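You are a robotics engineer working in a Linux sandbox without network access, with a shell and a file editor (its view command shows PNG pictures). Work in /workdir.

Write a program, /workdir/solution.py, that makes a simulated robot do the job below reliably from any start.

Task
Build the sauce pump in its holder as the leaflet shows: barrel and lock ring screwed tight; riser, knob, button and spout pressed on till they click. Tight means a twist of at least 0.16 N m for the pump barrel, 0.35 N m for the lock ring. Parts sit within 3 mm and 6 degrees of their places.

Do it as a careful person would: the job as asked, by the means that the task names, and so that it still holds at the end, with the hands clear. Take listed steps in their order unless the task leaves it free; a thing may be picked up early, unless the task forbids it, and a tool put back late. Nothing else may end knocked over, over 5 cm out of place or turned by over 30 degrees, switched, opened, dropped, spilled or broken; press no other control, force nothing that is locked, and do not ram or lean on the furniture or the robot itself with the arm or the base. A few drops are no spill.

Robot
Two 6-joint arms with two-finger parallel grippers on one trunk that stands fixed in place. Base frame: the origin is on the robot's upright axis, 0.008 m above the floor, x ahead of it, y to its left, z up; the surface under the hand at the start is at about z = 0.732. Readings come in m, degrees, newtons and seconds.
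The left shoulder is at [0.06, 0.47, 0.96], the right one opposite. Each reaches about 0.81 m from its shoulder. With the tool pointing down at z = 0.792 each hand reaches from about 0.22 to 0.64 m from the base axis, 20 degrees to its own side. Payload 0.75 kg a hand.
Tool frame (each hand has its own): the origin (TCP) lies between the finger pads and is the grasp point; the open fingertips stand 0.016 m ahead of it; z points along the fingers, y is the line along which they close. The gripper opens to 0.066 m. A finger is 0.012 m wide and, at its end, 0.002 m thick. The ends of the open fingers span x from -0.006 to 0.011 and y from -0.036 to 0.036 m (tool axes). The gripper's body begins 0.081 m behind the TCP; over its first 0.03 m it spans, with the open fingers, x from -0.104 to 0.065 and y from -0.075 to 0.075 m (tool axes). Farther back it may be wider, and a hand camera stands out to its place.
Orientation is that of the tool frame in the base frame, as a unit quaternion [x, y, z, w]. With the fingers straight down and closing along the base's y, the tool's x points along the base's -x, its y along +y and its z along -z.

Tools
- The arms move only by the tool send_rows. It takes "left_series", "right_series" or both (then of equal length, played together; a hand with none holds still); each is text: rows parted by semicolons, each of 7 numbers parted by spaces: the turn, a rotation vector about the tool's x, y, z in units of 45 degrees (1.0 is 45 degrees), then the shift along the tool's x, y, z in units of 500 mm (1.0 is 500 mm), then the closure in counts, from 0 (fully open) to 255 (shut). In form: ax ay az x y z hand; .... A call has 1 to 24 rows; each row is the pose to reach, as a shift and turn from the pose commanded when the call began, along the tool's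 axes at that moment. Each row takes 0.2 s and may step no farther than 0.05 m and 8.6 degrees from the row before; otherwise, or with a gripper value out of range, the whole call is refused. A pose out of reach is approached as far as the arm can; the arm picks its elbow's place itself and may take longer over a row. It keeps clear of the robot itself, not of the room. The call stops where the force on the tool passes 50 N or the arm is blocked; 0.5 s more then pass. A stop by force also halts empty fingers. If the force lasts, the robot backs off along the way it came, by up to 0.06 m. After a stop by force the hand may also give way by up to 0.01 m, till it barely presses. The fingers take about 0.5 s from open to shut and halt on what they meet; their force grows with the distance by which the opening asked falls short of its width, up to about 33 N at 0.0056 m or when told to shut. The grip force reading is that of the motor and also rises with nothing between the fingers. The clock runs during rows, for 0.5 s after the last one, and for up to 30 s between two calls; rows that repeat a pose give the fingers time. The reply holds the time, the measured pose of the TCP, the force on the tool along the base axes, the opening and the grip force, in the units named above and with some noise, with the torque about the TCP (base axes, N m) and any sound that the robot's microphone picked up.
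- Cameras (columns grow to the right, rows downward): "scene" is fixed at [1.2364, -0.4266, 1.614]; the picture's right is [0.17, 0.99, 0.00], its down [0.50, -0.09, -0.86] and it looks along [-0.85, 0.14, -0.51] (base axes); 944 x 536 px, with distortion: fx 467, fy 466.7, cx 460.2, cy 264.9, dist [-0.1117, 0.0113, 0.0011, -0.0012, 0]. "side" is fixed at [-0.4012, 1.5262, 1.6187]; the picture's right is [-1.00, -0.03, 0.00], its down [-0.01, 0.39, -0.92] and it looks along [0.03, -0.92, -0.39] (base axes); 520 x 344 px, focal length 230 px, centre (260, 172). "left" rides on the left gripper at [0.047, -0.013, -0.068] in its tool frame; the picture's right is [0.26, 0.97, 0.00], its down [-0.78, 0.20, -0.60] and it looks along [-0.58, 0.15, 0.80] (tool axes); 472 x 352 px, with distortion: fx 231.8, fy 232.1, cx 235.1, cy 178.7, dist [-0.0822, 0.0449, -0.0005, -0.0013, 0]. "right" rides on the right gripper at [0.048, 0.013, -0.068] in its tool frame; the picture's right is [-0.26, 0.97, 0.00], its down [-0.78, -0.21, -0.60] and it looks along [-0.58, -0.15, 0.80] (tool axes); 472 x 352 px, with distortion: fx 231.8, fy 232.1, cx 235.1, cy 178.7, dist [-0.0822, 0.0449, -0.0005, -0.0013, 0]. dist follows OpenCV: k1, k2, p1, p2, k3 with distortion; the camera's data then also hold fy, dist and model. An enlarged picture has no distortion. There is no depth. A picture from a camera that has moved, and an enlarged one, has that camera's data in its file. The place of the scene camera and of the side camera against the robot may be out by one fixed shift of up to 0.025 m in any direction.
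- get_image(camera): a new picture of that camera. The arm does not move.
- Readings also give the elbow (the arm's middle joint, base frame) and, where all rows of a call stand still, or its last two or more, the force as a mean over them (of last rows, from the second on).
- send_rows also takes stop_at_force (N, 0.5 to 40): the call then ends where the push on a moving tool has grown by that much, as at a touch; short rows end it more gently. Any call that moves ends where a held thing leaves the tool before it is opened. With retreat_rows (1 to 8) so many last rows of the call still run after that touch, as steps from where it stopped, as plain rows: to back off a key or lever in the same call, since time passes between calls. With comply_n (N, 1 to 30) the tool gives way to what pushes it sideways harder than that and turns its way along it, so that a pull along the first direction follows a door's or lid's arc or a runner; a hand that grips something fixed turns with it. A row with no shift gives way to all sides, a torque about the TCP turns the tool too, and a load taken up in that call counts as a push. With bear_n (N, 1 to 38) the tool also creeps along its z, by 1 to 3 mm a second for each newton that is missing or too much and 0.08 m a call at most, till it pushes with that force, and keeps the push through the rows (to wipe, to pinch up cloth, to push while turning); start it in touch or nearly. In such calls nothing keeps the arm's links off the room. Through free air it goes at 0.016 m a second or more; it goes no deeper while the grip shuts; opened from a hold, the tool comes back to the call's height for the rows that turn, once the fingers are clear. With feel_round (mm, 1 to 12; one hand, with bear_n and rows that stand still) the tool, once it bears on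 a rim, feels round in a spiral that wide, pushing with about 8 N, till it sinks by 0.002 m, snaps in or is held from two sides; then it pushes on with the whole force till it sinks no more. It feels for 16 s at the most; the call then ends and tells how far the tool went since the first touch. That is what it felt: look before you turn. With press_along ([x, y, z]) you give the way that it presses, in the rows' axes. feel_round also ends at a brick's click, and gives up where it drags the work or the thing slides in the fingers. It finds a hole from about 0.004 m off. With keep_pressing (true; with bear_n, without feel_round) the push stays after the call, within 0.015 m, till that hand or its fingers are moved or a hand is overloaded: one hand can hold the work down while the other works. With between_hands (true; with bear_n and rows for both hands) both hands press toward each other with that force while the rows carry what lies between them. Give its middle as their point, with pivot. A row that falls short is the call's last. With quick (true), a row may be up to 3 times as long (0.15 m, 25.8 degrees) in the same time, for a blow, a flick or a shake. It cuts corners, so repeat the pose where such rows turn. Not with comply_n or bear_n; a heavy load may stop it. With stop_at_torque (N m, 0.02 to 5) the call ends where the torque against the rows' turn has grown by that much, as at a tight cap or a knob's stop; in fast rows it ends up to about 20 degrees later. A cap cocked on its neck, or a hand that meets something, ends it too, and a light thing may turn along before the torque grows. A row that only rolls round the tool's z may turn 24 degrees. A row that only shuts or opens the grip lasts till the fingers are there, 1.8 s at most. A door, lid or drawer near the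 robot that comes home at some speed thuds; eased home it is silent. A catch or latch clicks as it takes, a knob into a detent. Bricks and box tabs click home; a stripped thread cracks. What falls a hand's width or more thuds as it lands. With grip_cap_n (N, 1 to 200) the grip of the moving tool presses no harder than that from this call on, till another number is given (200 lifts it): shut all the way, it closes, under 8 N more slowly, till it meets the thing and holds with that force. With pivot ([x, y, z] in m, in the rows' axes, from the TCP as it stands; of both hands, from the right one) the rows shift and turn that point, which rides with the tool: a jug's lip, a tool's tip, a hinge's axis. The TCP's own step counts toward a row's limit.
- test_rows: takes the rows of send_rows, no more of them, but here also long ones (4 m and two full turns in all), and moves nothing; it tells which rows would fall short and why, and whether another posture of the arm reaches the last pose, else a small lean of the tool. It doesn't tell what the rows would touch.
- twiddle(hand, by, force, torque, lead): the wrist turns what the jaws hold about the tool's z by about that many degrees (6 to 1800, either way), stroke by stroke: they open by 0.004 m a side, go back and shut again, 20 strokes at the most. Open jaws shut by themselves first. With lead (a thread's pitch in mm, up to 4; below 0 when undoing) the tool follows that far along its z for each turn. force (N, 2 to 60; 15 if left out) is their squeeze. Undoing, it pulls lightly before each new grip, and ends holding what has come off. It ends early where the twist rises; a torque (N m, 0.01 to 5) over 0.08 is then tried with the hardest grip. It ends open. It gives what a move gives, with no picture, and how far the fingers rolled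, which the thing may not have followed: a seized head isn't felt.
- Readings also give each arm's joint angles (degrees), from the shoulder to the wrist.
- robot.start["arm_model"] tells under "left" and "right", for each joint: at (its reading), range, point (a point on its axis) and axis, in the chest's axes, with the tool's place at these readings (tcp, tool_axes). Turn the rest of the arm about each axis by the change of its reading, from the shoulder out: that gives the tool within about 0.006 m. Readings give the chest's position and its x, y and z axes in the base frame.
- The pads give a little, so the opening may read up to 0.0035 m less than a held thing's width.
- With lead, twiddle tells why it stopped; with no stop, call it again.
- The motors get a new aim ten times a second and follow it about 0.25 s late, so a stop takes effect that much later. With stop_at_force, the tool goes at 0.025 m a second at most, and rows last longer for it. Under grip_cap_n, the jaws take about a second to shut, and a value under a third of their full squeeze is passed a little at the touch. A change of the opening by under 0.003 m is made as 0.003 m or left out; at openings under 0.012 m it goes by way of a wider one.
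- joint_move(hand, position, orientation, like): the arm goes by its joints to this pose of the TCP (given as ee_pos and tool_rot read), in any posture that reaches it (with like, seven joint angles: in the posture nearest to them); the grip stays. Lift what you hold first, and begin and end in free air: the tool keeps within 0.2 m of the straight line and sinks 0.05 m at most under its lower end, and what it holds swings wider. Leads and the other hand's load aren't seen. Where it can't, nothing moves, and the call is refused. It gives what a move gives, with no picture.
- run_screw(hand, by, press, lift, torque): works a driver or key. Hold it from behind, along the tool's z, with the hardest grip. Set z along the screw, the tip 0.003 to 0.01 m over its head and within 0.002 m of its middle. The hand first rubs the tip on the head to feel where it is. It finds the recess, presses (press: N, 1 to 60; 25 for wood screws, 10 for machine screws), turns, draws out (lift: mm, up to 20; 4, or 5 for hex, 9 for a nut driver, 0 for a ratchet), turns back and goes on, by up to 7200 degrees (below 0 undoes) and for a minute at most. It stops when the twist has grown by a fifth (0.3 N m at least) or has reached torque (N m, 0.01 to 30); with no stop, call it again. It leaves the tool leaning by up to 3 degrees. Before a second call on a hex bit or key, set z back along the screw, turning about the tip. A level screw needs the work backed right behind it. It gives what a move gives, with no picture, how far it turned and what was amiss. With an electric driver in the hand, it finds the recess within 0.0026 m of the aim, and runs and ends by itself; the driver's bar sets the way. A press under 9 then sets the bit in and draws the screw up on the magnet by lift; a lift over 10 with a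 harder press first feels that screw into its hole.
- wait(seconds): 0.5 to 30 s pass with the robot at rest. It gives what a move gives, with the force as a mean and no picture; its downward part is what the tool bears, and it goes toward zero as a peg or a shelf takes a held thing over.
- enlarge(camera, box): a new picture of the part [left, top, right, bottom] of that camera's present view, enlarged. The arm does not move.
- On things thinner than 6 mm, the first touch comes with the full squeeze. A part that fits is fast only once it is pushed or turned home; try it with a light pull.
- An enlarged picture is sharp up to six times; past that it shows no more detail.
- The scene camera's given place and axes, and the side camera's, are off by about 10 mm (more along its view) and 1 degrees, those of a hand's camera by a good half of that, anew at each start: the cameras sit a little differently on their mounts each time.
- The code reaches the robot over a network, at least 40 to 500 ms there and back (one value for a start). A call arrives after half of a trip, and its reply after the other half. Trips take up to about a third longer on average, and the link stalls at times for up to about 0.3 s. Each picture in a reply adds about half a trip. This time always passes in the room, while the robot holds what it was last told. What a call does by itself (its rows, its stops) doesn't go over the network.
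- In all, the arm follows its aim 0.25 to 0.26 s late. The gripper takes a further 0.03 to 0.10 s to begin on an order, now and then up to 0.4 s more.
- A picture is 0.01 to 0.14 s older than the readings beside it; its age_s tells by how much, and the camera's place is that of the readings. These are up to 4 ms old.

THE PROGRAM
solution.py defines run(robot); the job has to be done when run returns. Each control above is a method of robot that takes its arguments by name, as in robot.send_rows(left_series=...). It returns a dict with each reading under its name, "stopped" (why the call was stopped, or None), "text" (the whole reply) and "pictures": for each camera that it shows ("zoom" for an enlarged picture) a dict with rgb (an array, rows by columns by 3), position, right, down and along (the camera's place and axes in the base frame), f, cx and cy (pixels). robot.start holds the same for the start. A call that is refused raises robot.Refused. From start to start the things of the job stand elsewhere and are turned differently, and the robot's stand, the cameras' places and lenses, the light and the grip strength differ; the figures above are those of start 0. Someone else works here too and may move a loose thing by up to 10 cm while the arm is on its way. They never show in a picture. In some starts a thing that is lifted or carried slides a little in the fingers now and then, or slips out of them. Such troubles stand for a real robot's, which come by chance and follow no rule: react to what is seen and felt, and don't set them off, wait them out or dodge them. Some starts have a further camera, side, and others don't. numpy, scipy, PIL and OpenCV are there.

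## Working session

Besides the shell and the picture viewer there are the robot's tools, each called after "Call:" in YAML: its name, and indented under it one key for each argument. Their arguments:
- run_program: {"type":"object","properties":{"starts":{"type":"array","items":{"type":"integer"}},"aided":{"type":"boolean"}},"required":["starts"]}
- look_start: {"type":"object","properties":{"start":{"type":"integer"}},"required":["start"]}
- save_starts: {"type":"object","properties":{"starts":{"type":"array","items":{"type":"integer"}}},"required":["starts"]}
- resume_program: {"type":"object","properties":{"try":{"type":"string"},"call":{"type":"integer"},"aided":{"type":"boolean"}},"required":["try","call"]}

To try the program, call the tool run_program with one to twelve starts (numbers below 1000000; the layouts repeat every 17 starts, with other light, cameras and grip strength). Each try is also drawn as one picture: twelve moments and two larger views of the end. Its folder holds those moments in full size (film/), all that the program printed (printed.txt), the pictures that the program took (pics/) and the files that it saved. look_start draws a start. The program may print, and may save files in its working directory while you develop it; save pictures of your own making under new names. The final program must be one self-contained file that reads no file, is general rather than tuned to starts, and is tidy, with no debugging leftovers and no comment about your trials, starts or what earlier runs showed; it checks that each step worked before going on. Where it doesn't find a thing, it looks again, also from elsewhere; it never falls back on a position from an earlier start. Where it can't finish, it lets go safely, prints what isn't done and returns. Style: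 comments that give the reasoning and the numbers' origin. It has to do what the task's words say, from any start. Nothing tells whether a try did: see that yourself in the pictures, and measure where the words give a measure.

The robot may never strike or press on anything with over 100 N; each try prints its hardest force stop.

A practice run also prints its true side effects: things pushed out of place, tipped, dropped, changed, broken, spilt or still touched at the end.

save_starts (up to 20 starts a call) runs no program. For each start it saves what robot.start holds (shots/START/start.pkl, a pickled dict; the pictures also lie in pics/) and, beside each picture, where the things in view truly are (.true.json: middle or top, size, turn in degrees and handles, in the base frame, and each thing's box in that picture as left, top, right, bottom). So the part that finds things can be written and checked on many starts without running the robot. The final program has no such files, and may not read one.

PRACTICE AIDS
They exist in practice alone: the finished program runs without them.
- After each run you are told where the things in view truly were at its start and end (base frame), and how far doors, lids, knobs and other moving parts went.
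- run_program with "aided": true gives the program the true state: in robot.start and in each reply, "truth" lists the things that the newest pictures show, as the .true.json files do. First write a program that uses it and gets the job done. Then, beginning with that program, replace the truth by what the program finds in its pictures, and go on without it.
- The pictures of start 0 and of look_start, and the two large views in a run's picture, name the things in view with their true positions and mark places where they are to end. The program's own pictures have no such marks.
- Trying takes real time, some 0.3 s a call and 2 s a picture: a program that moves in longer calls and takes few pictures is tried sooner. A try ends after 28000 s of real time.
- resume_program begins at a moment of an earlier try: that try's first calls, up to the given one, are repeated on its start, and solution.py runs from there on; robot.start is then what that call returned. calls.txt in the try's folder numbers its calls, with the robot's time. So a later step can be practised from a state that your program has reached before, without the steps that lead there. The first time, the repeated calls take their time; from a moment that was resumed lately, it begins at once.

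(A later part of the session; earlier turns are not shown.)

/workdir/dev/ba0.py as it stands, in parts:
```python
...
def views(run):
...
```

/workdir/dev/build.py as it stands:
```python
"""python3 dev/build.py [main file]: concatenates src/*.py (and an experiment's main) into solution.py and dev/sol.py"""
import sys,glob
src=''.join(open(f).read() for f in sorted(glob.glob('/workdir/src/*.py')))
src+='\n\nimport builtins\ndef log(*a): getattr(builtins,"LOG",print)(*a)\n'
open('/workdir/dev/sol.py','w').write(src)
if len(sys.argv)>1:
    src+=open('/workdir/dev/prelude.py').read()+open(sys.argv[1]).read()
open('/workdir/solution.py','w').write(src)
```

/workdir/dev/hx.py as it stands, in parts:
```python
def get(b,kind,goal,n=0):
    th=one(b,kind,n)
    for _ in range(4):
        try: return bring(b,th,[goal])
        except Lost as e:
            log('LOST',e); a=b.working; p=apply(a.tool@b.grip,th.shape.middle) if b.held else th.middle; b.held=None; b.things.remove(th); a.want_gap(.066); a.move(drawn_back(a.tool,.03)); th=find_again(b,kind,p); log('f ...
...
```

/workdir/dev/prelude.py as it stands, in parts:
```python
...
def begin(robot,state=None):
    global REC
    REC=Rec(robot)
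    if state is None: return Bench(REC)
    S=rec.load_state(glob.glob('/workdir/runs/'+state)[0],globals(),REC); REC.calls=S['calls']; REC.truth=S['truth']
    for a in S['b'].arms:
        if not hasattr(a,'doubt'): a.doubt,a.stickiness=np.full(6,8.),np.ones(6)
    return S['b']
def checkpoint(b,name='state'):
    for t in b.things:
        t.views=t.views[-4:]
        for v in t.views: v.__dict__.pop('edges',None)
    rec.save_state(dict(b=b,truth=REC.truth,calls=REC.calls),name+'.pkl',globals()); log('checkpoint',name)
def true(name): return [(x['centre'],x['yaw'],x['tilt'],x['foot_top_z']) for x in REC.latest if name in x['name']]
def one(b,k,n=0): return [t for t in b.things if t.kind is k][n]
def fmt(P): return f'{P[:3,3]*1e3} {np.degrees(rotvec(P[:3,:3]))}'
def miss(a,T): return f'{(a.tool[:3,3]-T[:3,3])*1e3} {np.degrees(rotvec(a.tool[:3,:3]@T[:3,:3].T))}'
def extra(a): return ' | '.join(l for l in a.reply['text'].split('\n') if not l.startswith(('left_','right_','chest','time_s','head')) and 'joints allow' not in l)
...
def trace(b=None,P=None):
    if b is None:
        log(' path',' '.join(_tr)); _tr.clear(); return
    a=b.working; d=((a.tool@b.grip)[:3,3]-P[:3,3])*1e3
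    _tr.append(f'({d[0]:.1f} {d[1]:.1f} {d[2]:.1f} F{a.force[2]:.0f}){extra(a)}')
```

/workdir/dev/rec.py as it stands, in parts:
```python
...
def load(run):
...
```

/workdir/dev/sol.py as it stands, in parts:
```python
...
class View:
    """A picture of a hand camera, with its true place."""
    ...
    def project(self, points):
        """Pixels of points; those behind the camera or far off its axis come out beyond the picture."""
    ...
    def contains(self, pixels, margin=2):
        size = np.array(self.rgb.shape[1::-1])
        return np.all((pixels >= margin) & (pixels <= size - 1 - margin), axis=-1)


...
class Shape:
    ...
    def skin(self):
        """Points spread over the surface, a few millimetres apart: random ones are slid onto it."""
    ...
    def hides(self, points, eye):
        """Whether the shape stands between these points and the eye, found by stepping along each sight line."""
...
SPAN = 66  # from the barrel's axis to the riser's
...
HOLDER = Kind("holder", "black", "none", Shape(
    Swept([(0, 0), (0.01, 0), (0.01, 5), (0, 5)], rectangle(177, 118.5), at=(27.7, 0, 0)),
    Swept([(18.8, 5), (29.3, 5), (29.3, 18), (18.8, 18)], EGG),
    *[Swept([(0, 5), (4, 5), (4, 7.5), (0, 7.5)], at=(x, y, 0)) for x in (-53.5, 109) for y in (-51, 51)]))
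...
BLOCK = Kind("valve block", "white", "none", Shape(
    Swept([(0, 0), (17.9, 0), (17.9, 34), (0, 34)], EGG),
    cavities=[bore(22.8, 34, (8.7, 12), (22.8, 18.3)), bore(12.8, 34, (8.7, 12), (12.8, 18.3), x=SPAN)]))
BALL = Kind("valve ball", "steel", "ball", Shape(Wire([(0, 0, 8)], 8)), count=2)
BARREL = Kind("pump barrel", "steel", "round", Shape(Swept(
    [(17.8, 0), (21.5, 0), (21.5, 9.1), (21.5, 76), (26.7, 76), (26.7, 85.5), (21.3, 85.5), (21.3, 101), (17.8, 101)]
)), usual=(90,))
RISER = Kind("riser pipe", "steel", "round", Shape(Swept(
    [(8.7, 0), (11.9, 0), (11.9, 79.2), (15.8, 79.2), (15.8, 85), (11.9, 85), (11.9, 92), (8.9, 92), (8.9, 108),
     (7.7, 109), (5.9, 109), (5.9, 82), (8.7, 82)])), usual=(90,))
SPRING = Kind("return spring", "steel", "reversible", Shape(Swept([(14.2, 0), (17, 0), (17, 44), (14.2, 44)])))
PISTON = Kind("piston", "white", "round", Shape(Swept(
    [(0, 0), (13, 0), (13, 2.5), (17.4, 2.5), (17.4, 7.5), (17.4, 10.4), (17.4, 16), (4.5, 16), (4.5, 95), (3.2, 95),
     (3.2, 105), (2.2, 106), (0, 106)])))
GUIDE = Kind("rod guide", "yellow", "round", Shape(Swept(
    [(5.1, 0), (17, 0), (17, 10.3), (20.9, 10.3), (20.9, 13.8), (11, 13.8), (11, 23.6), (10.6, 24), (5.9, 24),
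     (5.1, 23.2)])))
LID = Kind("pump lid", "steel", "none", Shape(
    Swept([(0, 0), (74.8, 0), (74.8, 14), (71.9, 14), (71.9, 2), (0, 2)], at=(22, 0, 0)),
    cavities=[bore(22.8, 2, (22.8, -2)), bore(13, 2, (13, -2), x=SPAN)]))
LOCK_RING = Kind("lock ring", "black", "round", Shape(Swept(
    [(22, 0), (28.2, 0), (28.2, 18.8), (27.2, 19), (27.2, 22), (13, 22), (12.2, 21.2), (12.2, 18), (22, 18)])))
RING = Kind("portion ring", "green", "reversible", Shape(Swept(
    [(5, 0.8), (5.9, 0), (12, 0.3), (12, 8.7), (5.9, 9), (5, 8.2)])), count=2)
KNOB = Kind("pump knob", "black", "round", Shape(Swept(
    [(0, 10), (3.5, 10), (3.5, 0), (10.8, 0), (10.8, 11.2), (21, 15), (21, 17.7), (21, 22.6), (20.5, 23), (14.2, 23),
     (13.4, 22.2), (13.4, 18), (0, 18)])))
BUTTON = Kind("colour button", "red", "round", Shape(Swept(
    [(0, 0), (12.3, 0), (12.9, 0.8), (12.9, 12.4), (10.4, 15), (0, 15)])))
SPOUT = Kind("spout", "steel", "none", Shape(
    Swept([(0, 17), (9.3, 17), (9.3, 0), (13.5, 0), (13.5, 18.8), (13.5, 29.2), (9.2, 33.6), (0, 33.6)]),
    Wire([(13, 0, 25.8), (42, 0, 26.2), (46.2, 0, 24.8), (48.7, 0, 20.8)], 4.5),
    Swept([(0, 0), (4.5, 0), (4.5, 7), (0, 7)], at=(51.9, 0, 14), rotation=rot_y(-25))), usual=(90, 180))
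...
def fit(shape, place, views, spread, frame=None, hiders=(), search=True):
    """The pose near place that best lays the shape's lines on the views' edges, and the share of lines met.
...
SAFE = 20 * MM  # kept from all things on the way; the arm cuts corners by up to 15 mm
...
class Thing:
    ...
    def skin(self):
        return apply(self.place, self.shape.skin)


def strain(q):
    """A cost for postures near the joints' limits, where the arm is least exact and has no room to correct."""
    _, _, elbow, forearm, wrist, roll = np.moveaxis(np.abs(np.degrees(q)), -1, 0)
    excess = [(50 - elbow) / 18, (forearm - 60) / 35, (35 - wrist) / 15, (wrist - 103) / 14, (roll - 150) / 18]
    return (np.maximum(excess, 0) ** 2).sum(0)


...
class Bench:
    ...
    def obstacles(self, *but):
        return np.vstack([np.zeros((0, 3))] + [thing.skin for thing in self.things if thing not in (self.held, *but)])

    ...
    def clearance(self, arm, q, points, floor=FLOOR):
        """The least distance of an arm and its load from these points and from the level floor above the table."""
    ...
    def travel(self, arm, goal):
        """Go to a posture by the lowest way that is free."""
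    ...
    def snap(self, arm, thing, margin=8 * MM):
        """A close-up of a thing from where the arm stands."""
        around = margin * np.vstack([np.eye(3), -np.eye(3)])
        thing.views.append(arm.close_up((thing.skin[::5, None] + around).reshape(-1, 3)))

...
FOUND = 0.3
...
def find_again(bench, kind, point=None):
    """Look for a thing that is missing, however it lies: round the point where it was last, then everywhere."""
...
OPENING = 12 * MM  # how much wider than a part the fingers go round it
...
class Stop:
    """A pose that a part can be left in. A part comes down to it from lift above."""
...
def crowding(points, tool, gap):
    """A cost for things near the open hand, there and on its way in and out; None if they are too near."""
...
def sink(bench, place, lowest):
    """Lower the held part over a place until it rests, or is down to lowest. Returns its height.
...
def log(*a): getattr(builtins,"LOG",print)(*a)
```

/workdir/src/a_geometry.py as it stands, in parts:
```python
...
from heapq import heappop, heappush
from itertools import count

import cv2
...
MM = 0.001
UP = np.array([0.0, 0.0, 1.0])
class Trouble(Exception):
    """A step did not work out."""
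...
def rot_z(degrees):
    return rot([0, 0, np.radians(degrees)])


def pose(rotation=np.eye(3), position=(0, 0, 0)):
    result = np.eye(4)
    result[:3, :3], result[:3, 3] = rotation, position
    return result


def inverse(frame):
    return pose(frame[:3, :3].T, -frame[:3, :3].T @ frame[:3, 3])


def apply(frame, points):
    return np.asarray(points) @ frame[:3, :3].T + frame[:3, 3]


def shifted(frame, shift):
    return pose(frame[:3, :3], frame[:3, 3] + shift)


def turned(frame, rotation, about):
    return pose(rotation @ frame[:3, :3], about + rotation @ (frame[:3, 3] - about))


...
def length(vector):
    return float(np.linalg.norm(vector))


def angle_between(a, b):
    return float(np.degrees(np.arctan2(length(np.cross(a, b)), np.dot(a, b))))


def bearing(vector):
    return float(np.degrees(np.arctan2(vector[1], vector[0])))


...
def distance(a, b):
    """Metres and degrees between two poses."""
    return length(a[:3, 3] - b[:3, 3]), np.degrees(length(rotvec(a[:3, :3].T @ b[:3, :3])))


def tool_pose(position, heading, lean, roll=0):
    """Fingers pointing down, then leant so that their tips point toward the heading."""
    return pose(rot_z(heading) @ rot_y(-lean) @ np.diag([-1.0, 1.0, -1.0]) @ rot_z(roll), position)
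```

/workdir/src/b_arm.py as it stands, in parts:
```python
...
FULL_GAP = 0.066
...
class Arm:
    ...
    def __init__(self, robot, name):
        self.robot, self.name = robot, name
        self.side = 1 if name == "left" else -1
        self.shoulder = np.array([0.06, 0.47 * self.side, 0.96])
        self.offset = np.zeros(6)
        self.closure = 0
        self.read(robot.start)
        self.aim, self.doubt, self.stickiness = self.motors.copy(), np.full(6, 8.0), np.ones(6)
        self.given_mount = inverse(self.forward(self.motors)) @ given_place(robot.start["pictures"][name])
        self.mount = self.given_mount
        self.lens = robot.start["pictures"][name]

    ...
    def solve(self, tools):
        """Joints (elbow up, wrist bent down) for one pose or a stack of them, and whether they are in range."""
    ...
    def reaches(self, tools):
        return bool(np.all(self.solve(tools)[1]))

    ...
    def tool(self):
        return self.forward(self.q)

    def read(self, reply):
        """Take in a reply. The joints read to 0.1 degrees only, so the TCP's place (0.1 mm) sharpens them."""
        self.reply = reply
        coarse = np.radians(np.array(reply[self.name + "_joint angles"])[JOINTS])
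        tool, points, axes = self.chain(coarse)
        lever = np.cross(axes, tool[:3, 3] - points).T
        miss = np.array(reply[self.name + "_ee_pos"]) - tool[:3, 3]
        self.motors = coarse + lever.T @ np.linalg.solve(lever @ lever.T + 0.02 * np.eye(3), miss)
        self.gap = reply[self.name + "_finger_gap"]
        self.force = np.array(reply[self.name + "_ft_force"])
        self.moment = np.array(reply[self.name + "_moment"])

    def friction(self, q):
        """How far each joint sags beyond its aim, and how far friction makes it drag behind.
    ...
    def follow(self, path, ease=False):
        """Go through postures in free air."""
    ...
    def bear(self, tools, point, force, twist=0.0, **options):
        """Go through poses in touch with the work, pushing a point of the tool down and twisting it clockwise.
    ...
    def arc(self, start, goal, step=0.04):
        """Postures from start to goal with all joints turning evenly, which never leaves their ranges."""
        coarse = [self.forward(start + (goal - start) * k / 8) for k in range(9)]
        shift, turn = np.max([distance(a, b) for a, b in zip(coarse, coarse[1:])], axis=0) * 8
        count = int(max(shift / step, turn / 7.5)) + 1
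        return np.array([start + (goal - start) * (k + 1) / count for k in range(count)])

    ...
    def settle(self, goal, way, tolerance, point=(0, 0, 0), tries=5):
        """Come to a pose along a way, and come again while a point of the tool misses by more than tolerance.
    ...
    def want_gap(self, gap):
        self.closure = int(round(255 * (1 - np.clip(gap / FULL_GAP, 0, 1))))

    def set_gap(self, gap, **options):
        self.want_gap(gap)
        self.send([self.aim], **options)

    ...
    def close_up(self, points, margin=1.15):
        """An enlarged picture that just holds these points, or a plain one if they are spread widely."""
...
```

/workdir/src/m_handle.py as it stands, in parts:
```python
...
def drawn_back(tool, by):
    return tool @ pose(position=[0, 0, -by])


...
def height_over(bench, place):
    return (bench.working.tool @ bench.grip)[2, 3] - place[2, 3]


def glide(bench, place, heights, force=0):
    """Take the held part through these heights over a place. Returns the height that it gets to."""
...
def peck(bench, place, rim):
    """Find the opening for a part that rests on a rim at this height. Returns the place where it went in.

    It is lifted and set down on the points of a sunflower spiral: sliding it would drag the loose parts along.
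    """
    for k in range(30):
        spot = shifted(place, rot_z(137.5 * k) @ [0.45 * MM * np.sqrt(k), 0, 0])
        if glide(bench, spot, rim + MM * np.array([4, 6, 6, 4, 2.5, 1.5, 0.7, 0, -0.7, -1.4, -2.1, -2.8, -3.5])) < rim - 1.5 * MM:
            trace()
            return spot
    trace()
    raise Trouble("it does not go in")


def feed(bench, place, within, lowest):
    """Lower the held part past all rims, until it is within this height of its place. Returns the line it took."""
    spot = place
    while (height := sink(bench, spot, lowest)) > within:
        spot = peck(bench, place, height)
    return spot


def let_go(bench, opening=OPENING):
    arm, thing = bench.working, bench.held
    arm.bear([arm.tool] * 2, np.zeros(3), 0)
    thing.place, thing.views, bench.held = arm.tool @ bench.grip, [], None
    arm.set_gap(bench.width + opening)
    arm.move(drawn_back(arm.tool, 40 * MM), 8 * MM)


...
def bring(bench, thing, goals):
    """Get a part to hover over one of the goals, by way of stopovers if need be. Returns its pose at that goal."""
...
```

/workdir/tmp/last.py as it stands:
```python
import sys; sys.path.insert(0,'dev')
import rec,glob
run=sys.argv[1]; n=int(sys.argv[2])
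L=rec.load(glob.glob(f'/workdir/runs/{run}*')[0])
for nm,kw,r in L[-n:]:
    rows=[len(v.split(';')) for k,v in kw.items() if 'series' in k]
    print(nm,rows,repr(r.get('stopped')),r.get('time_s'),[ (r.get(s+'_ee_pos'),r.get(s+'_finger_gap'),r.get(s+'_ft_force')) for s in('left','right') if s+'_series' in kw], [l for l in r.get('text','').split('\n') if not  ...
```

```bash
cd /workdir
python3 - <<'E'
p='src/a_geometry.py'; s=open(p).read()
s=s.replace("from itertools import count\n","from itertools import count, product\n")
open(p,'w').write(s)
p='src/m_handle.py'; s=open(p).read()
old=s[s.index("    for k in range(30):"):s.index('    raise Trouble("it does not go in")')]
new='''    bias = np.zeros(3)
    for k in range(25):
        offset = rot_z(137.5 * k) @ [0.45 * MM * np.sqrt(k), 0, 0]
        spot = shifted(place, offset - bias)
        if glide(bench, spot, rim + MM * np.array([4, 6, 6, 4, 2.5, 1.5, 0.7, 0, -0.7, -1.4, -2.1, -2.8, -3.5])) < rim - 1.5 * MM:
            trace()
            return spot
        bias[:2] += 0.35 * ((bench.working.tool @ bench.grip)[:3, 3] - place[:3, 3] - offset)[:2]
    trace()
'''
s=s.replace(old,new)
s=s.replace("def let_go(bench, opening=OPENING):","def let_go(bench, opening=OPENING):")
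open(p,'w').write(s)
E
cat > src/n_build.py <<'E'


# ---------------------------------------------------------------- building the pump

class Step:
    """How a part goes into the pump, in millimetres in the pump's frame.

    Its foot passes the first rim at the height mouth and ends at seat; the landmark is the part that shows where.
    It is let go short above the seat: there its thread begins, or the fingers can follow no farther.
    """

    def __init__(self, kind, landmark, x, mouth, seat, short=0, opening=12, snaps=False, torque=0.0):
        self.kind, self.landmark, self.snaps, self.torque = kind, landmark, snaps, torque
        self.seat = pose(position=np.array([x, 0, seat]) * MM)
        self.depth, self.short, self.opening = (mouth - seat - short) * MM, short * MM, opening * MM


# The order is the leaflet's.
STEPS = (Step(BLOCK, HOLDER, 0, 18, 5),
         Step(BALL, BLOCK, 0, 39, 17, short=17, opening=5),
         Step(BALL, BLOCK, SPAN, 39, 17, short=22, opening=5),
         Step(BARREL, BLOCK, 0, 39, 27, short=4, torque=0.16),
         Step(RISER, BLOCK, SPAN, 39, 27, snaps=True),
         Step(SPRING, BARREL, 0, 128, 27, short=76, opening=6),
         Step(PISTON, BARREL, 0, 128, 72),
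         Step(GUIDE, BARREL, 0, 178, 118, short=5),
         Step(LID, GUIDE, 0, 178, 112.5),
         Step(LOCK_RING, GUIDE, 0, 178, 115, short=4, torque=0.35),
         Step(RING, LOCK_RING, 0, 178, 142),
         Step(RING, LOCK_RING, 0, 178, 151),
         Step(KNOB, RING, 0, 178, 168, snaps=True),
         Step(BUTTON, KNOB, 0, 191, 186, snaps=True),
         Step(SPOUT, RISER, SPAN, 136, 119, snaps=True))
PITCH = 2 * MM
TURNING_HEIGHT = {BARREL: 86 * MM, LOCK_RING: 21 * MM}  # where the TCP sets the pads on the part's widest ring


class Pump:
    """The parts mounted so far. They move as one, as the valve block has some play in the holder."""

    def __init__(self, holder):
        self.holder, self.parts = holder, []
        self.place = pose(rot_z(bearing(holder.place[:3, 0])), holder.place[:3, 3])

    def part(self, kind):
        return [thing for thing in (self.holder, *self.parts) if thing.kind is kind][-1]

    def move(self, change):
        self.place = change @ self.place
        for thing in self.parts:
            thing.place = change @ thing.place


def peek(bench, thing, marks):
    """Take a close-up of these points of a thing, moving the hand aside just so far that its load does not hide them."""
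    arm, points, choices = bench.working, bench.obstacles(), []
    room = min(bench.clearance(arm, arm.q, points), SAFE) - 5 * MM
    for reach, heading in [(0, 0), *product((0.02, 0.04, 0.06, 0.09, 0.12), range(0, 360, 30))]:
        q, fine = arm.solve(shifted(arm.tool, rot_z(heading) @ [reach, 0, 0]))
        if fine and bench.clearance(arm, q, points) > room:
            view = View(arm.lens, arm, q - arm.offset)
            hiders = view.hiders + bench.hiders(thing, bench.held) + [(bench.held.shape, view.tool @ bench.grip)]
            hidden = [shape.hides(apply(inverse(place), marks), apply(inverse(place), view.eye)) for shape, place in hiders]
            shown = (view.contains(view.project(marks), 8) & ~np.any(hidden, axis=0)).mean()
            again = any(length(view.eye - other.eye) < 15 * MM for other in thing.views)
            choices.append((shown - 4 * reach - 0.05 * strain(q) - 0.5 * again, q, shown, reach))
    _, q, shown, reach = max(choices, key=lambda choice: choice[0])
    log(" peek", round(shown, 2), reach)
    arm.follow(arm.arc(arm.q, q, 15 * MM))
    bench.held.place = arm.tool @ bench.grip
    thing.views.append(arm.close_up(marks, 1.5))


def locate_mouth(bench, pump, step):
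    """Measure the pump's place from the posture that will mount the part, so that the arm's own errors cancel."""
    landmark, mouth = pump.part(step.landmark), apply(pump.place @ step.seat, (step.short + step.depth) * UP)
    away = np.linalg.norm((landmark.skin - mouth) * [1, 1, 3], axis=1)
    marks, landmark.views = landmark.skin[away < away.min() + 15 * MM], []
    for _ in range(3):
        peek(bench, landmark, marks[::len(marks) // 40 + 1])
        turn = 0.7 if landmark.kind.symmetry == "none" else 0.001
        place, share = fit(landmark.shape, landmark.place, landmark.views[-1:], (1.5, 1.5, 0.7, 0.001, 0.001, turn),
                           hiders=bench.hiders(landmark))
        log(" mouth", round(share, 2), (place[:3, 3] - landmark.place[:3, 3]) / MM)
        if share > FOUND:
            change, landmark.place = place @ inverse(landmark.place), landmark.place
            pump.move(change)
            landmark.place = place
            return change
    raise Trouble(f"the {step.landmark.name} does not show where it should")


def snap_home(bench, place):
    """Press the held part ever harder until it is heard to snap in. A push fit takes up to about 32 N."""
    for force in range(8, 45, 6):
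        glide(bench, place, [height_over(bench, place) - 1 * MM] * 3, force)
        if bench.working.snaps:
            trace()
            return
    trace()
    raise Trouble("it does not click")


def insert(bench, pump, step, thing):
    """Bring a part over its place, lower it in and let go."""
    goal = Stop(shifted(pump.place @ step.seat, step.short * UP), 0, step.depth + 22 * MM, step.opening)
    place = bring(bench, thing, [goal])
    arm = bench.working
    place = locate_mouth(bench, pump, step) @ place
    arm.move(shifted(place, (step.depth + 18 * MM) * UP) @ inverse(bench.grip), 12 * MM)
    arm.settle(shifted(place, (step.depth + 4 * MM) * UP) @ inverse(bench.grip), -UP, 0.8 * MM, bench.grip[:3, 3])
    arm.snaps = 0
    falls = step.short and not step.torque
    place = feed(bench, place, 3 * MM, 1 * MM if falls else -4 * MM)
    if step.snaps:
        snap_home(bench, place)
    log(" release", true(thing.kind.name))
    let_go(bench, step.opening)


def longest_stroke(bench, thing):
    """The arm and its poses, 4 degrees apart, that turn a mounted part farthest clockwise.

    An upright hand only rolls its wrist. Where the arms are too short for that, a leaning hand circles the part.
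    """
    points, centre, best = bench.obstacles(thing), apply(thing.place, TURNING_HEIGHT[thing.kind] * UP), (0, None, None)
    for arm, lean, roll in product(bench.arms, range(0, 41, 5), (0, 180)):
        tools = np.array([tool_pose(centre, -heading, lean, roll) for heading in range(0, 720, 4)])
        q, fine = arm.solve([tools, drawn_back(tools, 22 * MM)])
        good = fine.all(0) & (strain(q).max(0) < 1.2)
        good[1:] &= np.abs(np.diff(q[0], axis=0)).max(1) < 0.3
        for run in np.split(np.arange(len(tools)), np.nonzero(~good)[0]):
            run = run[1:73]
            merit = len(run) * np.exp(-lean / 30 - strain(q[0, run]).sum() / (len(run) + 1))
            if merit > best[0] and all(crowding(points, tool, FULL_GAP) is not None for tool in tools[run[::4]]):
                best = merit, arm, tools[run]
    if best[1] is None:
        raise Trouble("no hand can turn it")
    return best[1:]


def screw(bench, step, thing):
    """Turn a part until two grips in a row find it tight. Pressing down keeps the loose block in its holder."""
    arm, tools = longest_stroke(bench, thing)
    log(" stroke", arm.name, len(tools) * 4, "lean", round(angle_between(tools[0][:3, 2], -UP)), np.degrees(arm.solve(tools[[0, -1]])[0]).round().tolist())
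    lifted, middle, tight = drawn_back(tools, 22 * MM), np.zeros(3), 0
    # The joints' friction shows in the twist that is read, by up to 0.2 N m.
    enough = 1.3 * step.torque + 0.2
    arm.want_gap(FULL_GAP)
    bench.travel(arm, arm.solve(lifted[0])[0])
    # Both threads are two turns long.
    for _ in range(int(1200 / 4 / len(tools)) + 4):
        arm.settle(tools[0], tools[0][:3, 2], 1.5 * MM)
        arm.set_gap(0)
        start = arm.tool
        rows = [shifted(tool, (start[2, 3] - tool[2, 3] - PITCH * k / 90) * UP) for k, tool in enumerate(tools)]
        arm.bear(rows[:1] * 2, middle, 12)
        stopped = arm.bear(rows, middle, 12, stop_at_torque=0.2)
        reached = int(np.argmin([distance(tool, arm.tool)[1] for tool in tools]))
        log("  turned", reached * 4, arm.gap, arm.force, arm.moment, miss(arm, rows[reached]), extra(arm))
        held = False
        for twist in np.arange(0.3, 2 * enough, 0.15) if stopped else ():
            arm.bear([turned(arm.tool, rot_z(-0.5), arm.tool[:3, 3])] * 3, middle, 15, twist)
            log("  twist", round(twist, 2), arm.force, arm.moment, miss(arm, rows[reached]), extra(arm))
            held = arm.moment[2] > enough
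            if held:
                break
        tight = tight + 1 if held else 0
        arm.bear([arm.tool] * 2, middle, 0)
        arm.set_gap(FULL_GAP)
        arm.move(lifted[reached], 8 * MM)
        if tight >= 2 and reached < 4:
            return
        arm.follow(arm.solve([*lifted[reached:0:-2], lifted[0]])[0])
    raise Trouble("it does not get tight")


def mount(bench, pump, step):
    thing = next(thing for thing in bench.things if thing.kind is step.kind and thing not in pump.parts)
    for _ in range(4):
        try:
            insert(bench, pump, step, thing)
            break
        except Lost as e:
            log('LOST',e); a=bench.working; p=apply(a.tool@bench.grip,thing.shape.middle) if bench.held else thing.middle; bench.held=None; bench.things.remove(thing); a.want_gap(.066); a.move(drawn_back(a.tool,.03)); thing=find_again(bench,step.kind,p); log('found',thing.middle,true(step.kind.name))
    thing.place = shifted(pump.place @ step.seat, (step.short if step.torque else 0) * UP)
    pump.parts.append(thing)
    if step.torque:
        checkpoint(bench, 'screw_' + step.kind.name.split()[0])
        screw(bench, step, thing)
        thing.place = pump.place @ step.seat
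    bench.snap(bench.working, thing)
    place, share = fit(thing.shape, thing.place, thing.views, (2, 2, 2, 2, 2, 2), hiders=bench.hiders(thing))
    log(" after", round(share, 2), fmt(inverse(thing.place) @ place), true(thing.kind.name))
E
cat > dev/exp_d.py <<'E'
def run(robot):
    b=begin(robot,'030_start17/piston.pkl'); B=one(b,BLOCK); pump=b.pump=Pump(one(b,HOLDER)); pump.place=pose(rot_z(bearing(B.place[:3,0])),[*B.place[:2,3],b.table])
    b.things.append(Thing(SPRING,np.eye(4)))
    for s in STEPS[:7]:
        th=next(t for t in b.things if t.kind is s.kind and t not in pump.parts); th.place=pump.place@s.seat; pump.parts.append(th)
    for k,s in list(enumerate(STEPS))[7:]:
        log('STEP',s.kind.name); mount(b,pump,s); checkpoint(b,f's{k}')
E
python3 dev/build.py dev/exp_d.py
```

```text
(no output)
```

```bash
cd /workdir && python3 - <<'E'
p='src/b_arm.py'; s=open(p).read()
s=s.replace("        self.closure = 0\n        self.read","        self.closure, self.snaps = 0, 0\n        self.read")
s=s.replace('''        self.moment = np.array(reply[self.name + "_moment"])
''','''        self.moment = np.array(reply[self.name + "_moment"])
        self.snaps += any("heard" in line and ("snap" in line or "click" in line) for line in reply["text"].splitlines())
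''')
open(p,'w').write(s)
p='dev/prelude.py'; s=open(p).read()
s=s.replace("        if not hasattr(a,'doubt')","        a.snaps=0\n        if not hasattr(a,'doubt')")
open(p,'w').write(s)
E
python3 - <<'E'
import sys; sys.path.insert(0,'/workdir/dev')
import rec
L=rec.load('/workdir/runs/030_start17')
print(list(L[0][2].keys()))
for n,k,r in L:
    if 'heard' in r.get('text',''): print({k:v for k,v in r.items() if not k.startswith(('left','right','chest','truth','text'))})
import pickle,glob
print(list(pickle.load(open(glob.glob('/workdir/shots/*/start.pkl')[0],'rb')).keys()))
E
cd /workdir; python3 dev/build.py dev/exp_d.py
```

```text
['stopped', 'text', 'time_s', 'left_ee_pos', 'left_tool_rot', 'left_ft_force', 'left_moment', 'left_finger_gap', 'left_grip_force', 'left_joint angles', 'left_elbow', 'right_ee_pos', 'right_tool_rot', 'right_ft_force', 'right_moment', 'right_finger_gap', 'right_grip_force', 'right_joint angles', 'right_elbow', "left joints allow a turn about the tool's z of", 'chest position', 'chest axes', 'stopped in row 14 (left hand)', 'truth', 'pictures', 'arm_model']
{'stopped': None, 'time_s': 647.5, 'heard': 'snap', 'pictures': {}}
['stopped', 'text', 'time_s', 'left_ee_pos', 'left_tool_rot', 'left_ft_force', 'left_moment', 'left_finger_gap', 'left_grip_force', 'left_joint angles', 'left_elbow', 'right_ee_pos', 'right_tool_rot', 'right_ft_force', 'right_moment', 'right_finger_gap', 'right_grip_force', 'right_joint angles', 'right_elbow', 'chest position', 'chest axes', 'pictures', 'arm_model']
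```

Call:
resume_program:
  try: "030_start17"
  call: 345
  aided: true

```text
start 17: the program crashed; ended at 884 s after 45 calls; force stops 0; side effects: sp guide is still touched; picture: runs/031_start17/film.png
truly, at the start (base frame, m): valve block middle [0.311, 0.306, 0.749], turned 107.0 degrees; valve ball middle [0.617, -0.13, 0.74], turned 30.0 degrees; valve ball middle [0.635, -0.217, 0.74], turned -135.0 degrees; return spring middle [0.582, 0.163, 0.754], turned 159.0 degrees; piston middle [0.398, -0.056, 0.785], turned -65.0 degrees; rod guide middle [0.35, 0.151, 0.744], turned 177.0 degrees; pump lid middle [0.369, -0.186, 0.739], turned -90.0 degrees; portion ring middle [0.447, -0.294, 0.736], turned -92.0 degrees; pump barrel middle [0.31, 0.05, 0.757], turned -131.0 degrees; riser pipe middle [0.59, -0.04, 0.747], turned 12.0 degrees; lock ring middle [0.484, 0.354, 0.743], turned -135.0 degrees; pump knob middle [0.324, -0.052, 0.743], turned -128.0 degrees; colour button middle [0.645, -0.374, 0.739], turned 115.0 degrees; spout middle [0.619, -0.291, 0.746], turned -27.0 degrees; drying board middle [0.553, -0.225, 0.743], turned -86.0 degrees
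truly, at the end (base frame, m): valve block middle [0.473, 0.029, 0.754], turned -88.0 degrees; valve ball middle [0.474, -0.008, 0.757], turned 161.0 degrees; return spring middle [0.471, 0.057, 0.781], turned 140.0 degrees; piston middle [0.471, 0.058, 0.857], turned -116.0 degrees; rod guide middle [0.471, 0.059, 0.901], turned -91.0 degrees; pump lid middle [0.369, -0.186, 0.739], turned -90.0 degrees; portion ring middle [0.447, -0.294, 0.736], turned -92.0 degrees; pump barrel middle [0.471, 0.057, 0.809], turned 61.0 degrees; riser pipe middle [0.474, -0.009, 0.813], turned -73.0 degrees; lock ring middle [0.484, 0.354, 0.743], turned -135.0 degrees; spout middle [0.619, -0.291, 0.746], turned -27.0 degrees; pump leaflet middle [0.798, 0.024, 0.864], turned -87.0 degrees; drying board middle [0.553, -0.225, 0.743], turned -86.0 degrees; ham rose middle [0.41, -0.617, 0.744], turned -105.0 degrees; ham rose middle [0.474, -0.613, 0.744], turned 110.0 degrees; ham dish middle [0.475, -0.616, 0.739], turned -88.0 degrees
Traceback (most recent call last):
  File "solution.py", line 1934, in run
    log('STEP',s.kind.name); mount(b,pump,s); checkpoint(b,f's{k}')
                             ~~~~~^^^^^^^^^^
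  File "solution.py", line 1874, in mount
    insert(bench, pump, step, thing)
    ~~~~~~^^^^^^^^^^^^^^^^^^^^^^^^^^
  File "solution.py", line 1806, in insert
    place = feed(bench, place, 3 * MM, 1 * MM if falls else -4 * MM)
  File "solution.py", line 1657, in feed
    spot = peck(bench, place, height)
  File "solution.py", line 1650, in peck
    raise Trouble("it does not go in")
<run_path>.Trouble: it does not go in
```

```bash
cd /workdir && grep -v "settle\|plan\|hover\| gap \|released" $(ls -d runs/*|tail -1)/log.txt | cut -c1-420
```

```text
[345] STEP rod guide
[345] hold left lean 10 [0.36 0.15 0.76] pick [43. 37. 96. 11. 52. 54.]
[351]  in hand 0.66 0.66 [0.08 0.07 0.06] [ 0.13 -0.08  0.02] 0.0204
[351] hold left lean 10 [0.47 0.07 0.89] goal [ 43.  44.  57.   5.  71. 149.]
[353]  in hand 0.67 0.67 [-0.04 -0.03 -0.13] [0.07 0.17 0.01] 0.0204
[353]  peek 1.0 0.04
[355]  mouth 0.43 [-0.43 -1.57 -1.67]
[365]  path (-1.9 -0.6 55.1 F-1) (-0.3 0.1 50.7 F0) (-1.4 -0.5 44.7 F-1) (0.3 0.4 40.4 F-1) (0.1 -0.5 35.1 F10) (0.8 -0.9 35.3 F11) (0.4 -0.6 35.3 F6)
[390]  path (0.7 -0.5 35.4 F5) (1.8 -1.2 36.2 F12) (2.0 -1.1 36.1 F10) (2.0 -1.5 36.0 F12) (2.2 -2.0 36.0 F9) (1.1 -0.6 35.7 F5) (1.9 -1.7 35.6 F5) (1.3 -1.6 35.9 F9) (1.5 -2.0 35.8 F8) (2.8 -1.9 35.7 F12) (1.7 -1.7 35.7 F11) (1.8 -2.5 35.6 F10) (2.8 -1.6 35.5 F13) (0.8 -1.4 35.6 F12) (0.0 -0.2 36.4 F5) (0.3 -0.1 35.8 F4) (0.6 -1.8 35.5 F9) (0.5 -0.5 36.0 F4) (1.4 -0.9 35.6 F12) (1.6 -2.0 35.3 F7) (2.2 -1.0 35.3 F11)
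```

```bash
cd /workdir && cat dev/util.py && cat > tmp/v.py <<'E'
import sys; sys.path.insert(0,'dev')
import rec,glob,cv2,numpy as np
"""tmp/v.py out run:idx run:idx ... (idx among pictures, negative from the end)"""
ims=[]; cache={}
for a in sys.argv[2:]:
    run,i=a.split(':')
    if run not in cache: cache[run]=[p['rgb'] for n,k,r in rec.load(glob.glob(f'/workdir/runs/{run}*')[0])[1:] for p in (r.get('pictures') or {}).values()]
    ims.append(cv2.resize(cache[run][int(i)],(472,352)))
while len(ims)%3 and len(ims)>3: ims.append(ims[0]*0)
im=np.vstack([np.hstack(ims[i:i+3]) for i in range(0,len(ims),3)])
cv2.imwrite(sys.argv[1],(255*(im[...,::-1]/255.)**.75).astype(np.uint8))
E
python3 tmp/v.py tmp/a.png 028:-1 031:0 031:2 030:-7 030:-6 030:-9
```

```text
import cv2, numpy as np
def sheet(ims,path,cols=4,size=None,labels=None):
    size=size or ims[0].shape[1::-1]; ims=[cv2.resize(np.ascontiguousarray(i),size,interpolation=cv2.INTER_AREA) for i in ims]
    if labels:
        for i,l in zip(ims,labels): cv2.putText(i,str(l),(4,16),0,0.5,(255,255,0),1,cv2.LINE_AA)
    ims+=[ims[0]*0]*(-len(ims)%cols)
    cv2.imwrite(path,np.vstack([np.hstack(ims[k:k+cols]) for k in range(0,len(ims),cols)])[...,::-1])
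def gam(im,g=0.7): return (255*(im/255.)**g).astype(np.uint8)
```

View /workdir/tmp/a.png

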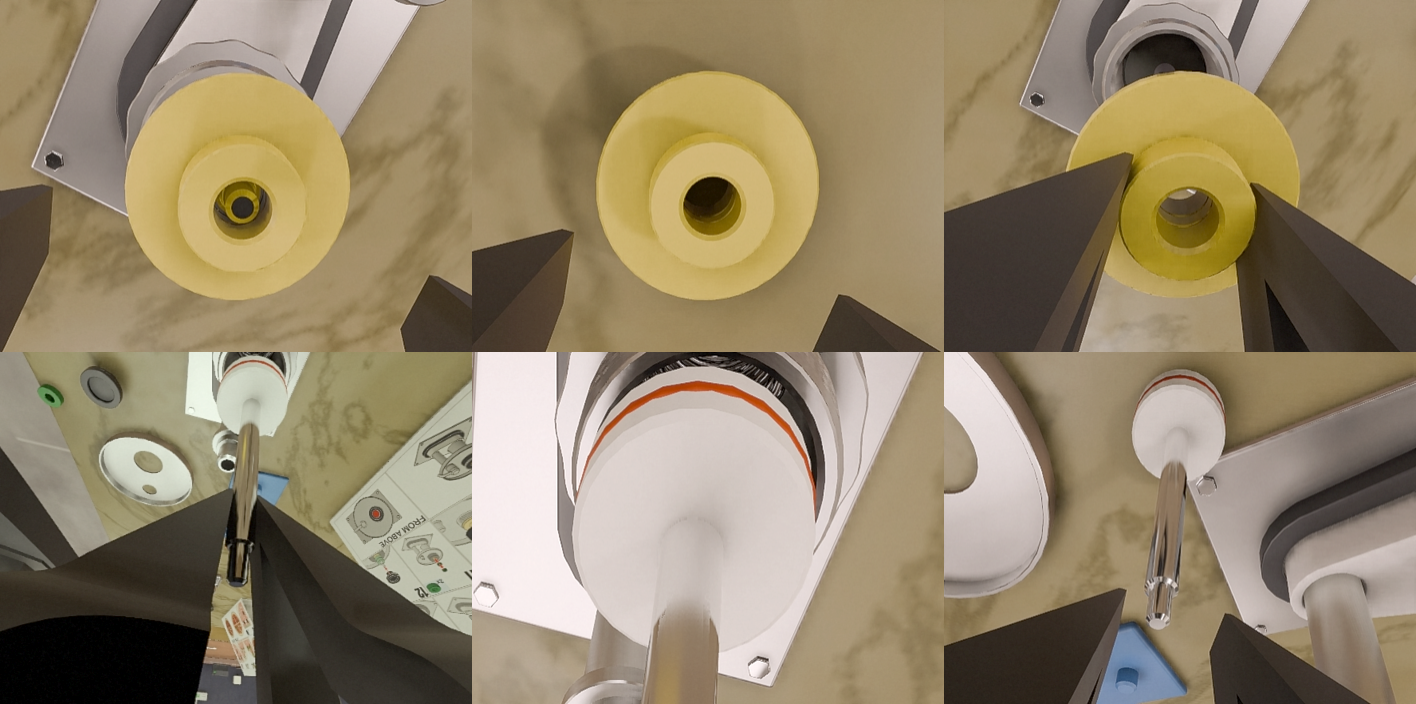

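```bash
cd /workdir && python3 - <<'E'
p='src/b_arm.py'; s=open(p).read()
s=s.replace('''        self.snaps += any("heard" in line and ("snap" in line or "click" in line) for line in reply["text"].splitlines())
''','''        self.snaps += any(sound in str(reply.get("heard")) for sound in ("snap", "click"))
''')
open(p,'w').write(s)
E
cat > dev/exp_d.py <<'E'
def run(robot):
    b=begin(robot,'030_start17/piston.pkl'); B=one(b,BLOCK); pump=b.pump=Pump(one(b,HOLDER)); pump.place=pose(rot_z(bearing(B.place[:3,0])),[*B.place[:2,3],b.table])
    b.things.append(Thing(SPRING,np.eye(4)))
    for s in STEPS[:7]:
        th=next(t for t in b.things if t.kind is s.kind and t not in pump.parts); th.place=pump.place@s.seat; pump.parts.append(th)
    step=STEPS[7]; thing=one(b,GUIDE); bench=b
    goal = Stop(shifted(pump.place @ step.seat, step.short * UP), 0, step.depth + 22 * MM, step.opening)
    place = bring(bench, thing, [goal])
    arm = bench.working
    place = locate_mouth(bench, pump, step) @ place
    arm.move(shifted(place, (step.depth + 18 * MM) * UP) @ inverse(bench.grip), 12 * MM)
    arm.settle(shifted(place, (step.depth + 4 * MM) * UP) @ inverse(bench.grip), -UP, 0.8 * MM, bench.grip[:3, 3])
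    h=sink(b,place,0); b.P=place; checkpoint(b,'blocked')
    for F in(8,12,16,20,24,28,32,36):
        z=glide(b,place,[h-MM]*3,F); trace(); log(F,true('guide'),true('piston'))
        if z<h-2*MM: break
    h=sink(b,place,0); log(true('guide'))
E
python3 dev/build.py dev/exp_d.py
```

```text
(no output)
```

Call:
resume_program:
  try: "030_start17"
  call: 345
  aided: true

```text
start 17: the program ran to its end; ended at 821 s after 32 calls; force stops 0; side effects: sp guide is still touched; picture: runs/032_start17/film.png
truly, at the start (base frame, m): valve block middle [0.311, 0.306, 0.749], turned 107.0 degrees; valve ball middle [0.617, -0.13, 0.74], turned 30.0 degrees; valve ball middle [0.635, -0.217, 0.74], turned -135.0 degrees; return spring middle [0.582, 0.163, 0.754], turned 159.0 degrees; piston middle [0.398, -0.056, 0.785], turned -65.0 degrees; rod guide middle [0.35, 0.151, 0.744], turned 177.0 degrees; pump lid middle [0.369, -0.186, 0.739], turned -90.0 degrees; portion ring middle [0.447, -0.294, 0.736], turned -92.0 degrees; pump barrel middle [0.31, 0.05, 0.757], turned -131.0 degrees; riser pipe middle [0.59, -0.04, 0.747], turned 12.0 degrees; lock ring middle [0.484, 0.354, 0.743], turned -135.0 degrees; pump knob middle [0.324, -0.052, 0.743], turned -128.0 degrees; colour button middle [0.645, -0.374, 0.739], turned 115.0 degrees; spout middle [0.619, -0.291, 0.746], turned -27.0 degrees; drying board middle [0.553, -0.225, 0.743], turned -86.0 degrees
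truly, at the end (base frame, m): valve block middle [0.473, 0.03, 0.754], turned -88.0 degrees; piston middle [0.472, 0.057, 0.857], turned -117.0 degrees; rod guide middle [0.472, 0.057, 0.901], turned -93.0 degrees; pump lid middle [0.369, -0.186, 0.739], turned -90.0 degrees; portion ring middle [0.251, -0.091, 0.736], turned 17.0 degrees; portion ring middle [0.447, -0.294, 0.736], turned -92.0 degrees; pump barrel middle [0.471, 0.058, 0.809], turned 61.0 degrees; riser pipe middle [0.474, -0.008, 0.813], turned -73.0 degrees; lock ring middle [0.484, 0.354, 0.743], turned -135.0 degrees; pump knob middle [0.324, -0.052, 0.743], turned -128.0 degrees; colour button middle [0.645, -0.374, 0.739], turned 115.0 degrees; spout middle [0.619, -0.291, 0.746], turned -27.0 degrees; pump leaflet middle [0.798, 0.024, 0.864], turned -87.0 degrees; drying board middle [0.553, -0.225, 0.743], turned -86.0 degrees; ham rose middle [0.41, -0.617, 0.744], turned -105.0 degrees; ham rose middle [0.474, -0.613, 0.744], turned 110.0 degrees
```

```bash
cd /workdir && grep -v "settle\|plan\|hover\| gap \|released" $(ls -d runs/*|tail -1)/log.txt | cut -c1-420
```

```text
[345] hold left lean 10 [0.36 0.15 0.76] pick [43. 37. 96. 11. 52. 54.]
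[351]  in hand 0.66 0.66 [ 0.52 -0.02 -0.26] [ 0.11 -0.43  0.02] 0.0207
[351] hold left lean 10 [0.47 0.07 0.89] goal [ 43.  43.  57.   5.  70. 149.]
[353]  in hand 0.68 0.67 [ 0.06 -0.02 -0.14] [0.14 0.05 0.02] 0.0207
[353]  peek 1.0 0.04
[355]  mouth 0.42 [-0.84 -1.5  -1.73]
[367]  path (-0.3 -0.1 54.8 F3) (-0.5 -0.5 52.5 F2) (-0.8 1.5 47.6 F-3) (0.1 -0.1 45.8 F2) (-0.8 0.3 39.1 F2) (0.4 0.4 36.4 F1) (1.1 -0.6 35.5 F8) (1.2 -0.8 35.5 F10) (1.3 -0.8 35.4 F14)
[367] checkpoint blocked
[368]  path (0.9 -0.5 35.4 F7)
[368] 8 [([0.471, 0.058, 0.902], -93.0, 1, [0.89, 0.914])] [([0.471, 0.057, 0.857], -117.0, 0, [0.804, 0.91])]
[369]  path (0.6 -0.5 35.4 F10)
[369] 12 [([0.471, 0.057, 0.902], -93.0, 0, [0.89, 0.914])] [([0.471, 0.057, 0.857], -117.0, 0, [0.804, 0.91])]
[370]  path (0.9 -0.6 35.3 F17)
[370] 16 [([0.472, 0.057, 0.902], -94.0, 0, [0.89, 0.914])] [([0.471, 0.057, 0.857], -117.0, 0, [0.804, 0.91])]
[371]  path (0.9 -0.5 35.2 F23)
[371] 20 [([0.471, 0.057, 0.902], -94.0, 0, [0.89, 0.914])] [([0.471, 0.057, 0.857], -117.0, 0, [0.804, 0.91])]
[372]  path (1.1 -0.2 34.8 F26)
[372] 24 [([0.471, 0.057, 0.902], -93.0, 0, [0.89, 0.914])] [([0.471, 0.057, 0.857], -117.0, 0, [0.804, 0.91])]
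[373]  path (1.0 -0.1 34.6 F27)
[373] 28 [([0.471, 0.058, 0.901], -94.0, 0, [0.889, 0.914])] [([0.471, 0.057, 0.857], -117.0, 0, [0.804, 0.91])]
[374]  path (0.6 0.2 34.2 F27)
[374] 32 [([0.471, 0.058, 0.901], -94.0, 0, [0.889, 0.913])] [([0.471, 0.057, 0.857], -117.0, 0, [0.804, 0.91])]
[375]  path (0.1 0.6 33.9 F26)
[375] 36 [([0.47, 0.058, 0.901], -94.0, 0, [0.888, 0.913])] [([0.471, 0.057, 0.857], -117.0, 0, [0.804, 0.91])]
[377]  path (1.7 -1.0 34.1 F9) (1.7 -0.9 33.9 F12)
[377] [([0.472, 0.057, 0.901], -93.0, 1, [0.888, 0.913])]
```

```bash
cd /workdir && ls tmp/*.png | tr '\n' ' '; ls runs | tr '\n' ' '; grep -c enlarge runs/00*/calls.txt
```

```text
tmp/a.png tmp/all_scene_a.png tmp/all_scene_b.png tmp/b.png tmp/c.png tmp/g.png tmp/k1.png tmp/leaf0.png tmp/leaf1.png tmp/m0.png tmp/m1.png tmp/m2.png tmp/tops.png 003_start0 004_start0 005_start0 006_start0 007_start0 008_start0 008_start4 009_start0 011_start17 011_start18 011_start19 011_start20 011_start21 011_start22 011_start23 011_start24 011_start25 012_start21 013_start26 013_start27 013_start28 013_start29 013_start30 013_start31 013_start32 013_start33 014_start18 014_start21 014_start22 014_start25 014_start26 014_start27 014_start29 014_start31 015_start17 015_start18 015_start19 015_start20 015_start21 016_start17 017_start17 018_start17 019_start17 020_start17 021_start17 022_start17 023_start17 024_start17 025_start17 026_start17 027_start17 028_start17 029_start17 030_start17 031_start17 032_start17 runs/003_start0/calls.txt:9
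runs/004_start0/calls.txt:16
runs/005_start0/calls.txt:13
runs/006_start0/calls.txt:0
runs/007_start0/calls.txt:0
runs/008_start0/calls.txt:3
runs/008_start4/calls.txt:3
runs/009_start0/calls.txt:49
```

View /workdir/tmp/leaf1.png

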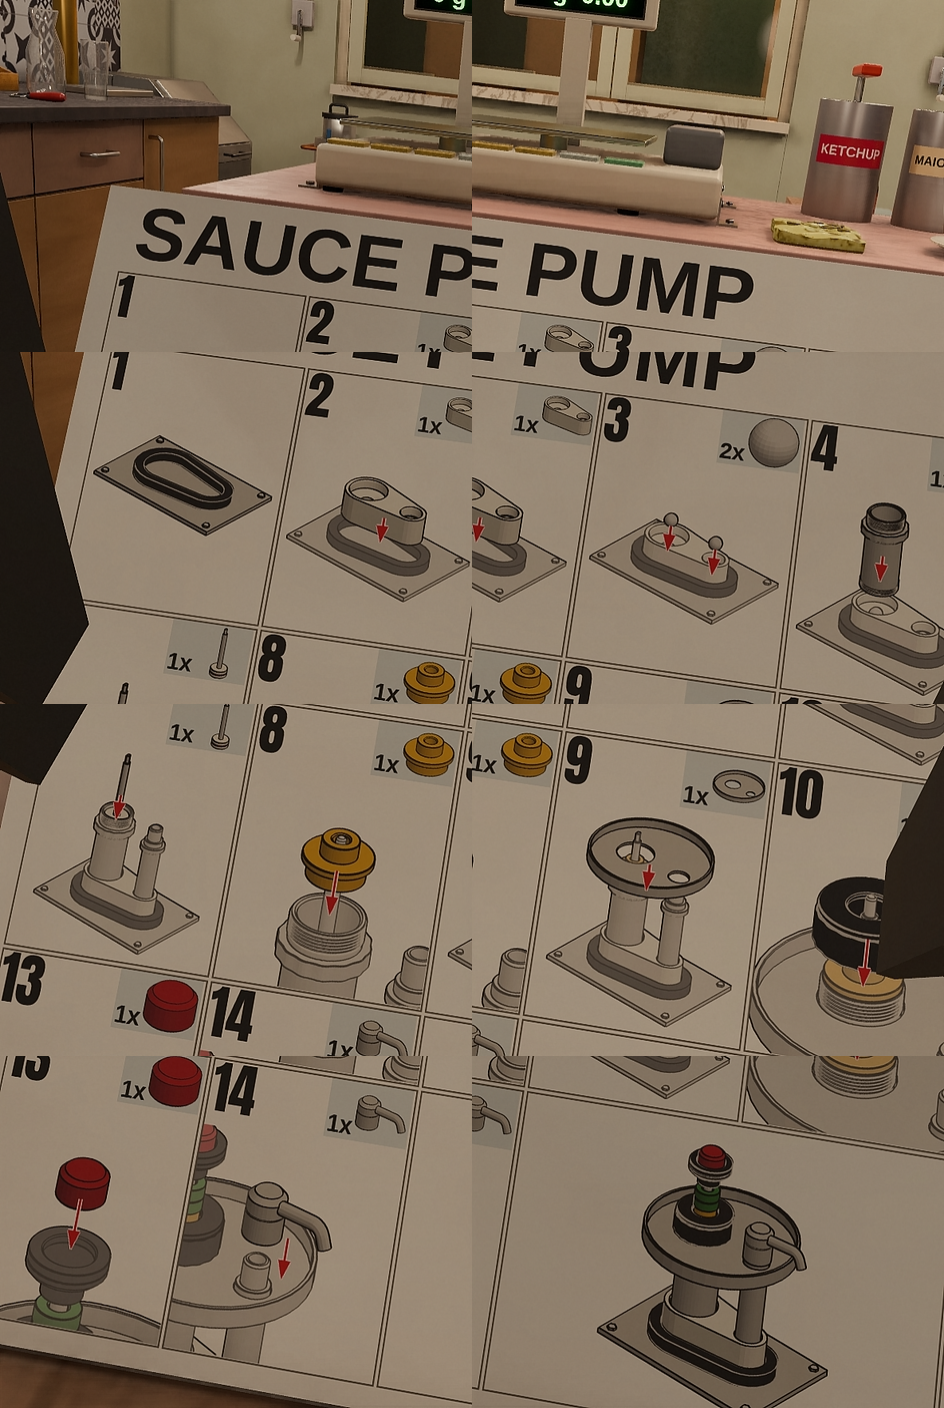

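```bash
cd /workdir && cat > dev/exp_d.py <<'E'
def run(robot):
    b=begin(robot,'032_start17/blocked.pkl'); place=b.P; a=b.working; h=height_over(b,place)
    def T(): trace(); log(true('guide'),true('piston'),a.force,a.moment)
    glide(b,place,h+MM*np.array([2,4,6,7,7])); T()
    h=sink(b,place,0); T()
    for yaw in(15,30,45,60,75,90):
        P=place@pose(rot_z(yaw))
        if not a.reaches(shifted(P,h*UP)@inverse(b.grip)): break
        a.bear([shifted(place@pose(rot_z(yaw-d)),h*UP)@inverse(b.grip) for d in(12,9,6,3,0)],b.grip[:3,3],6); trace(b,place); T(); Q=P
    for k in range(8):
        h=height_over(b,Q); glide(b,Q,[h-MM]*3,min(20+4*k,36)); T()
        if height_over(b,Q)<h-3*MM: break
E
python3 dev/build.py dev/exp_d.py
```

```text
(no output)
```

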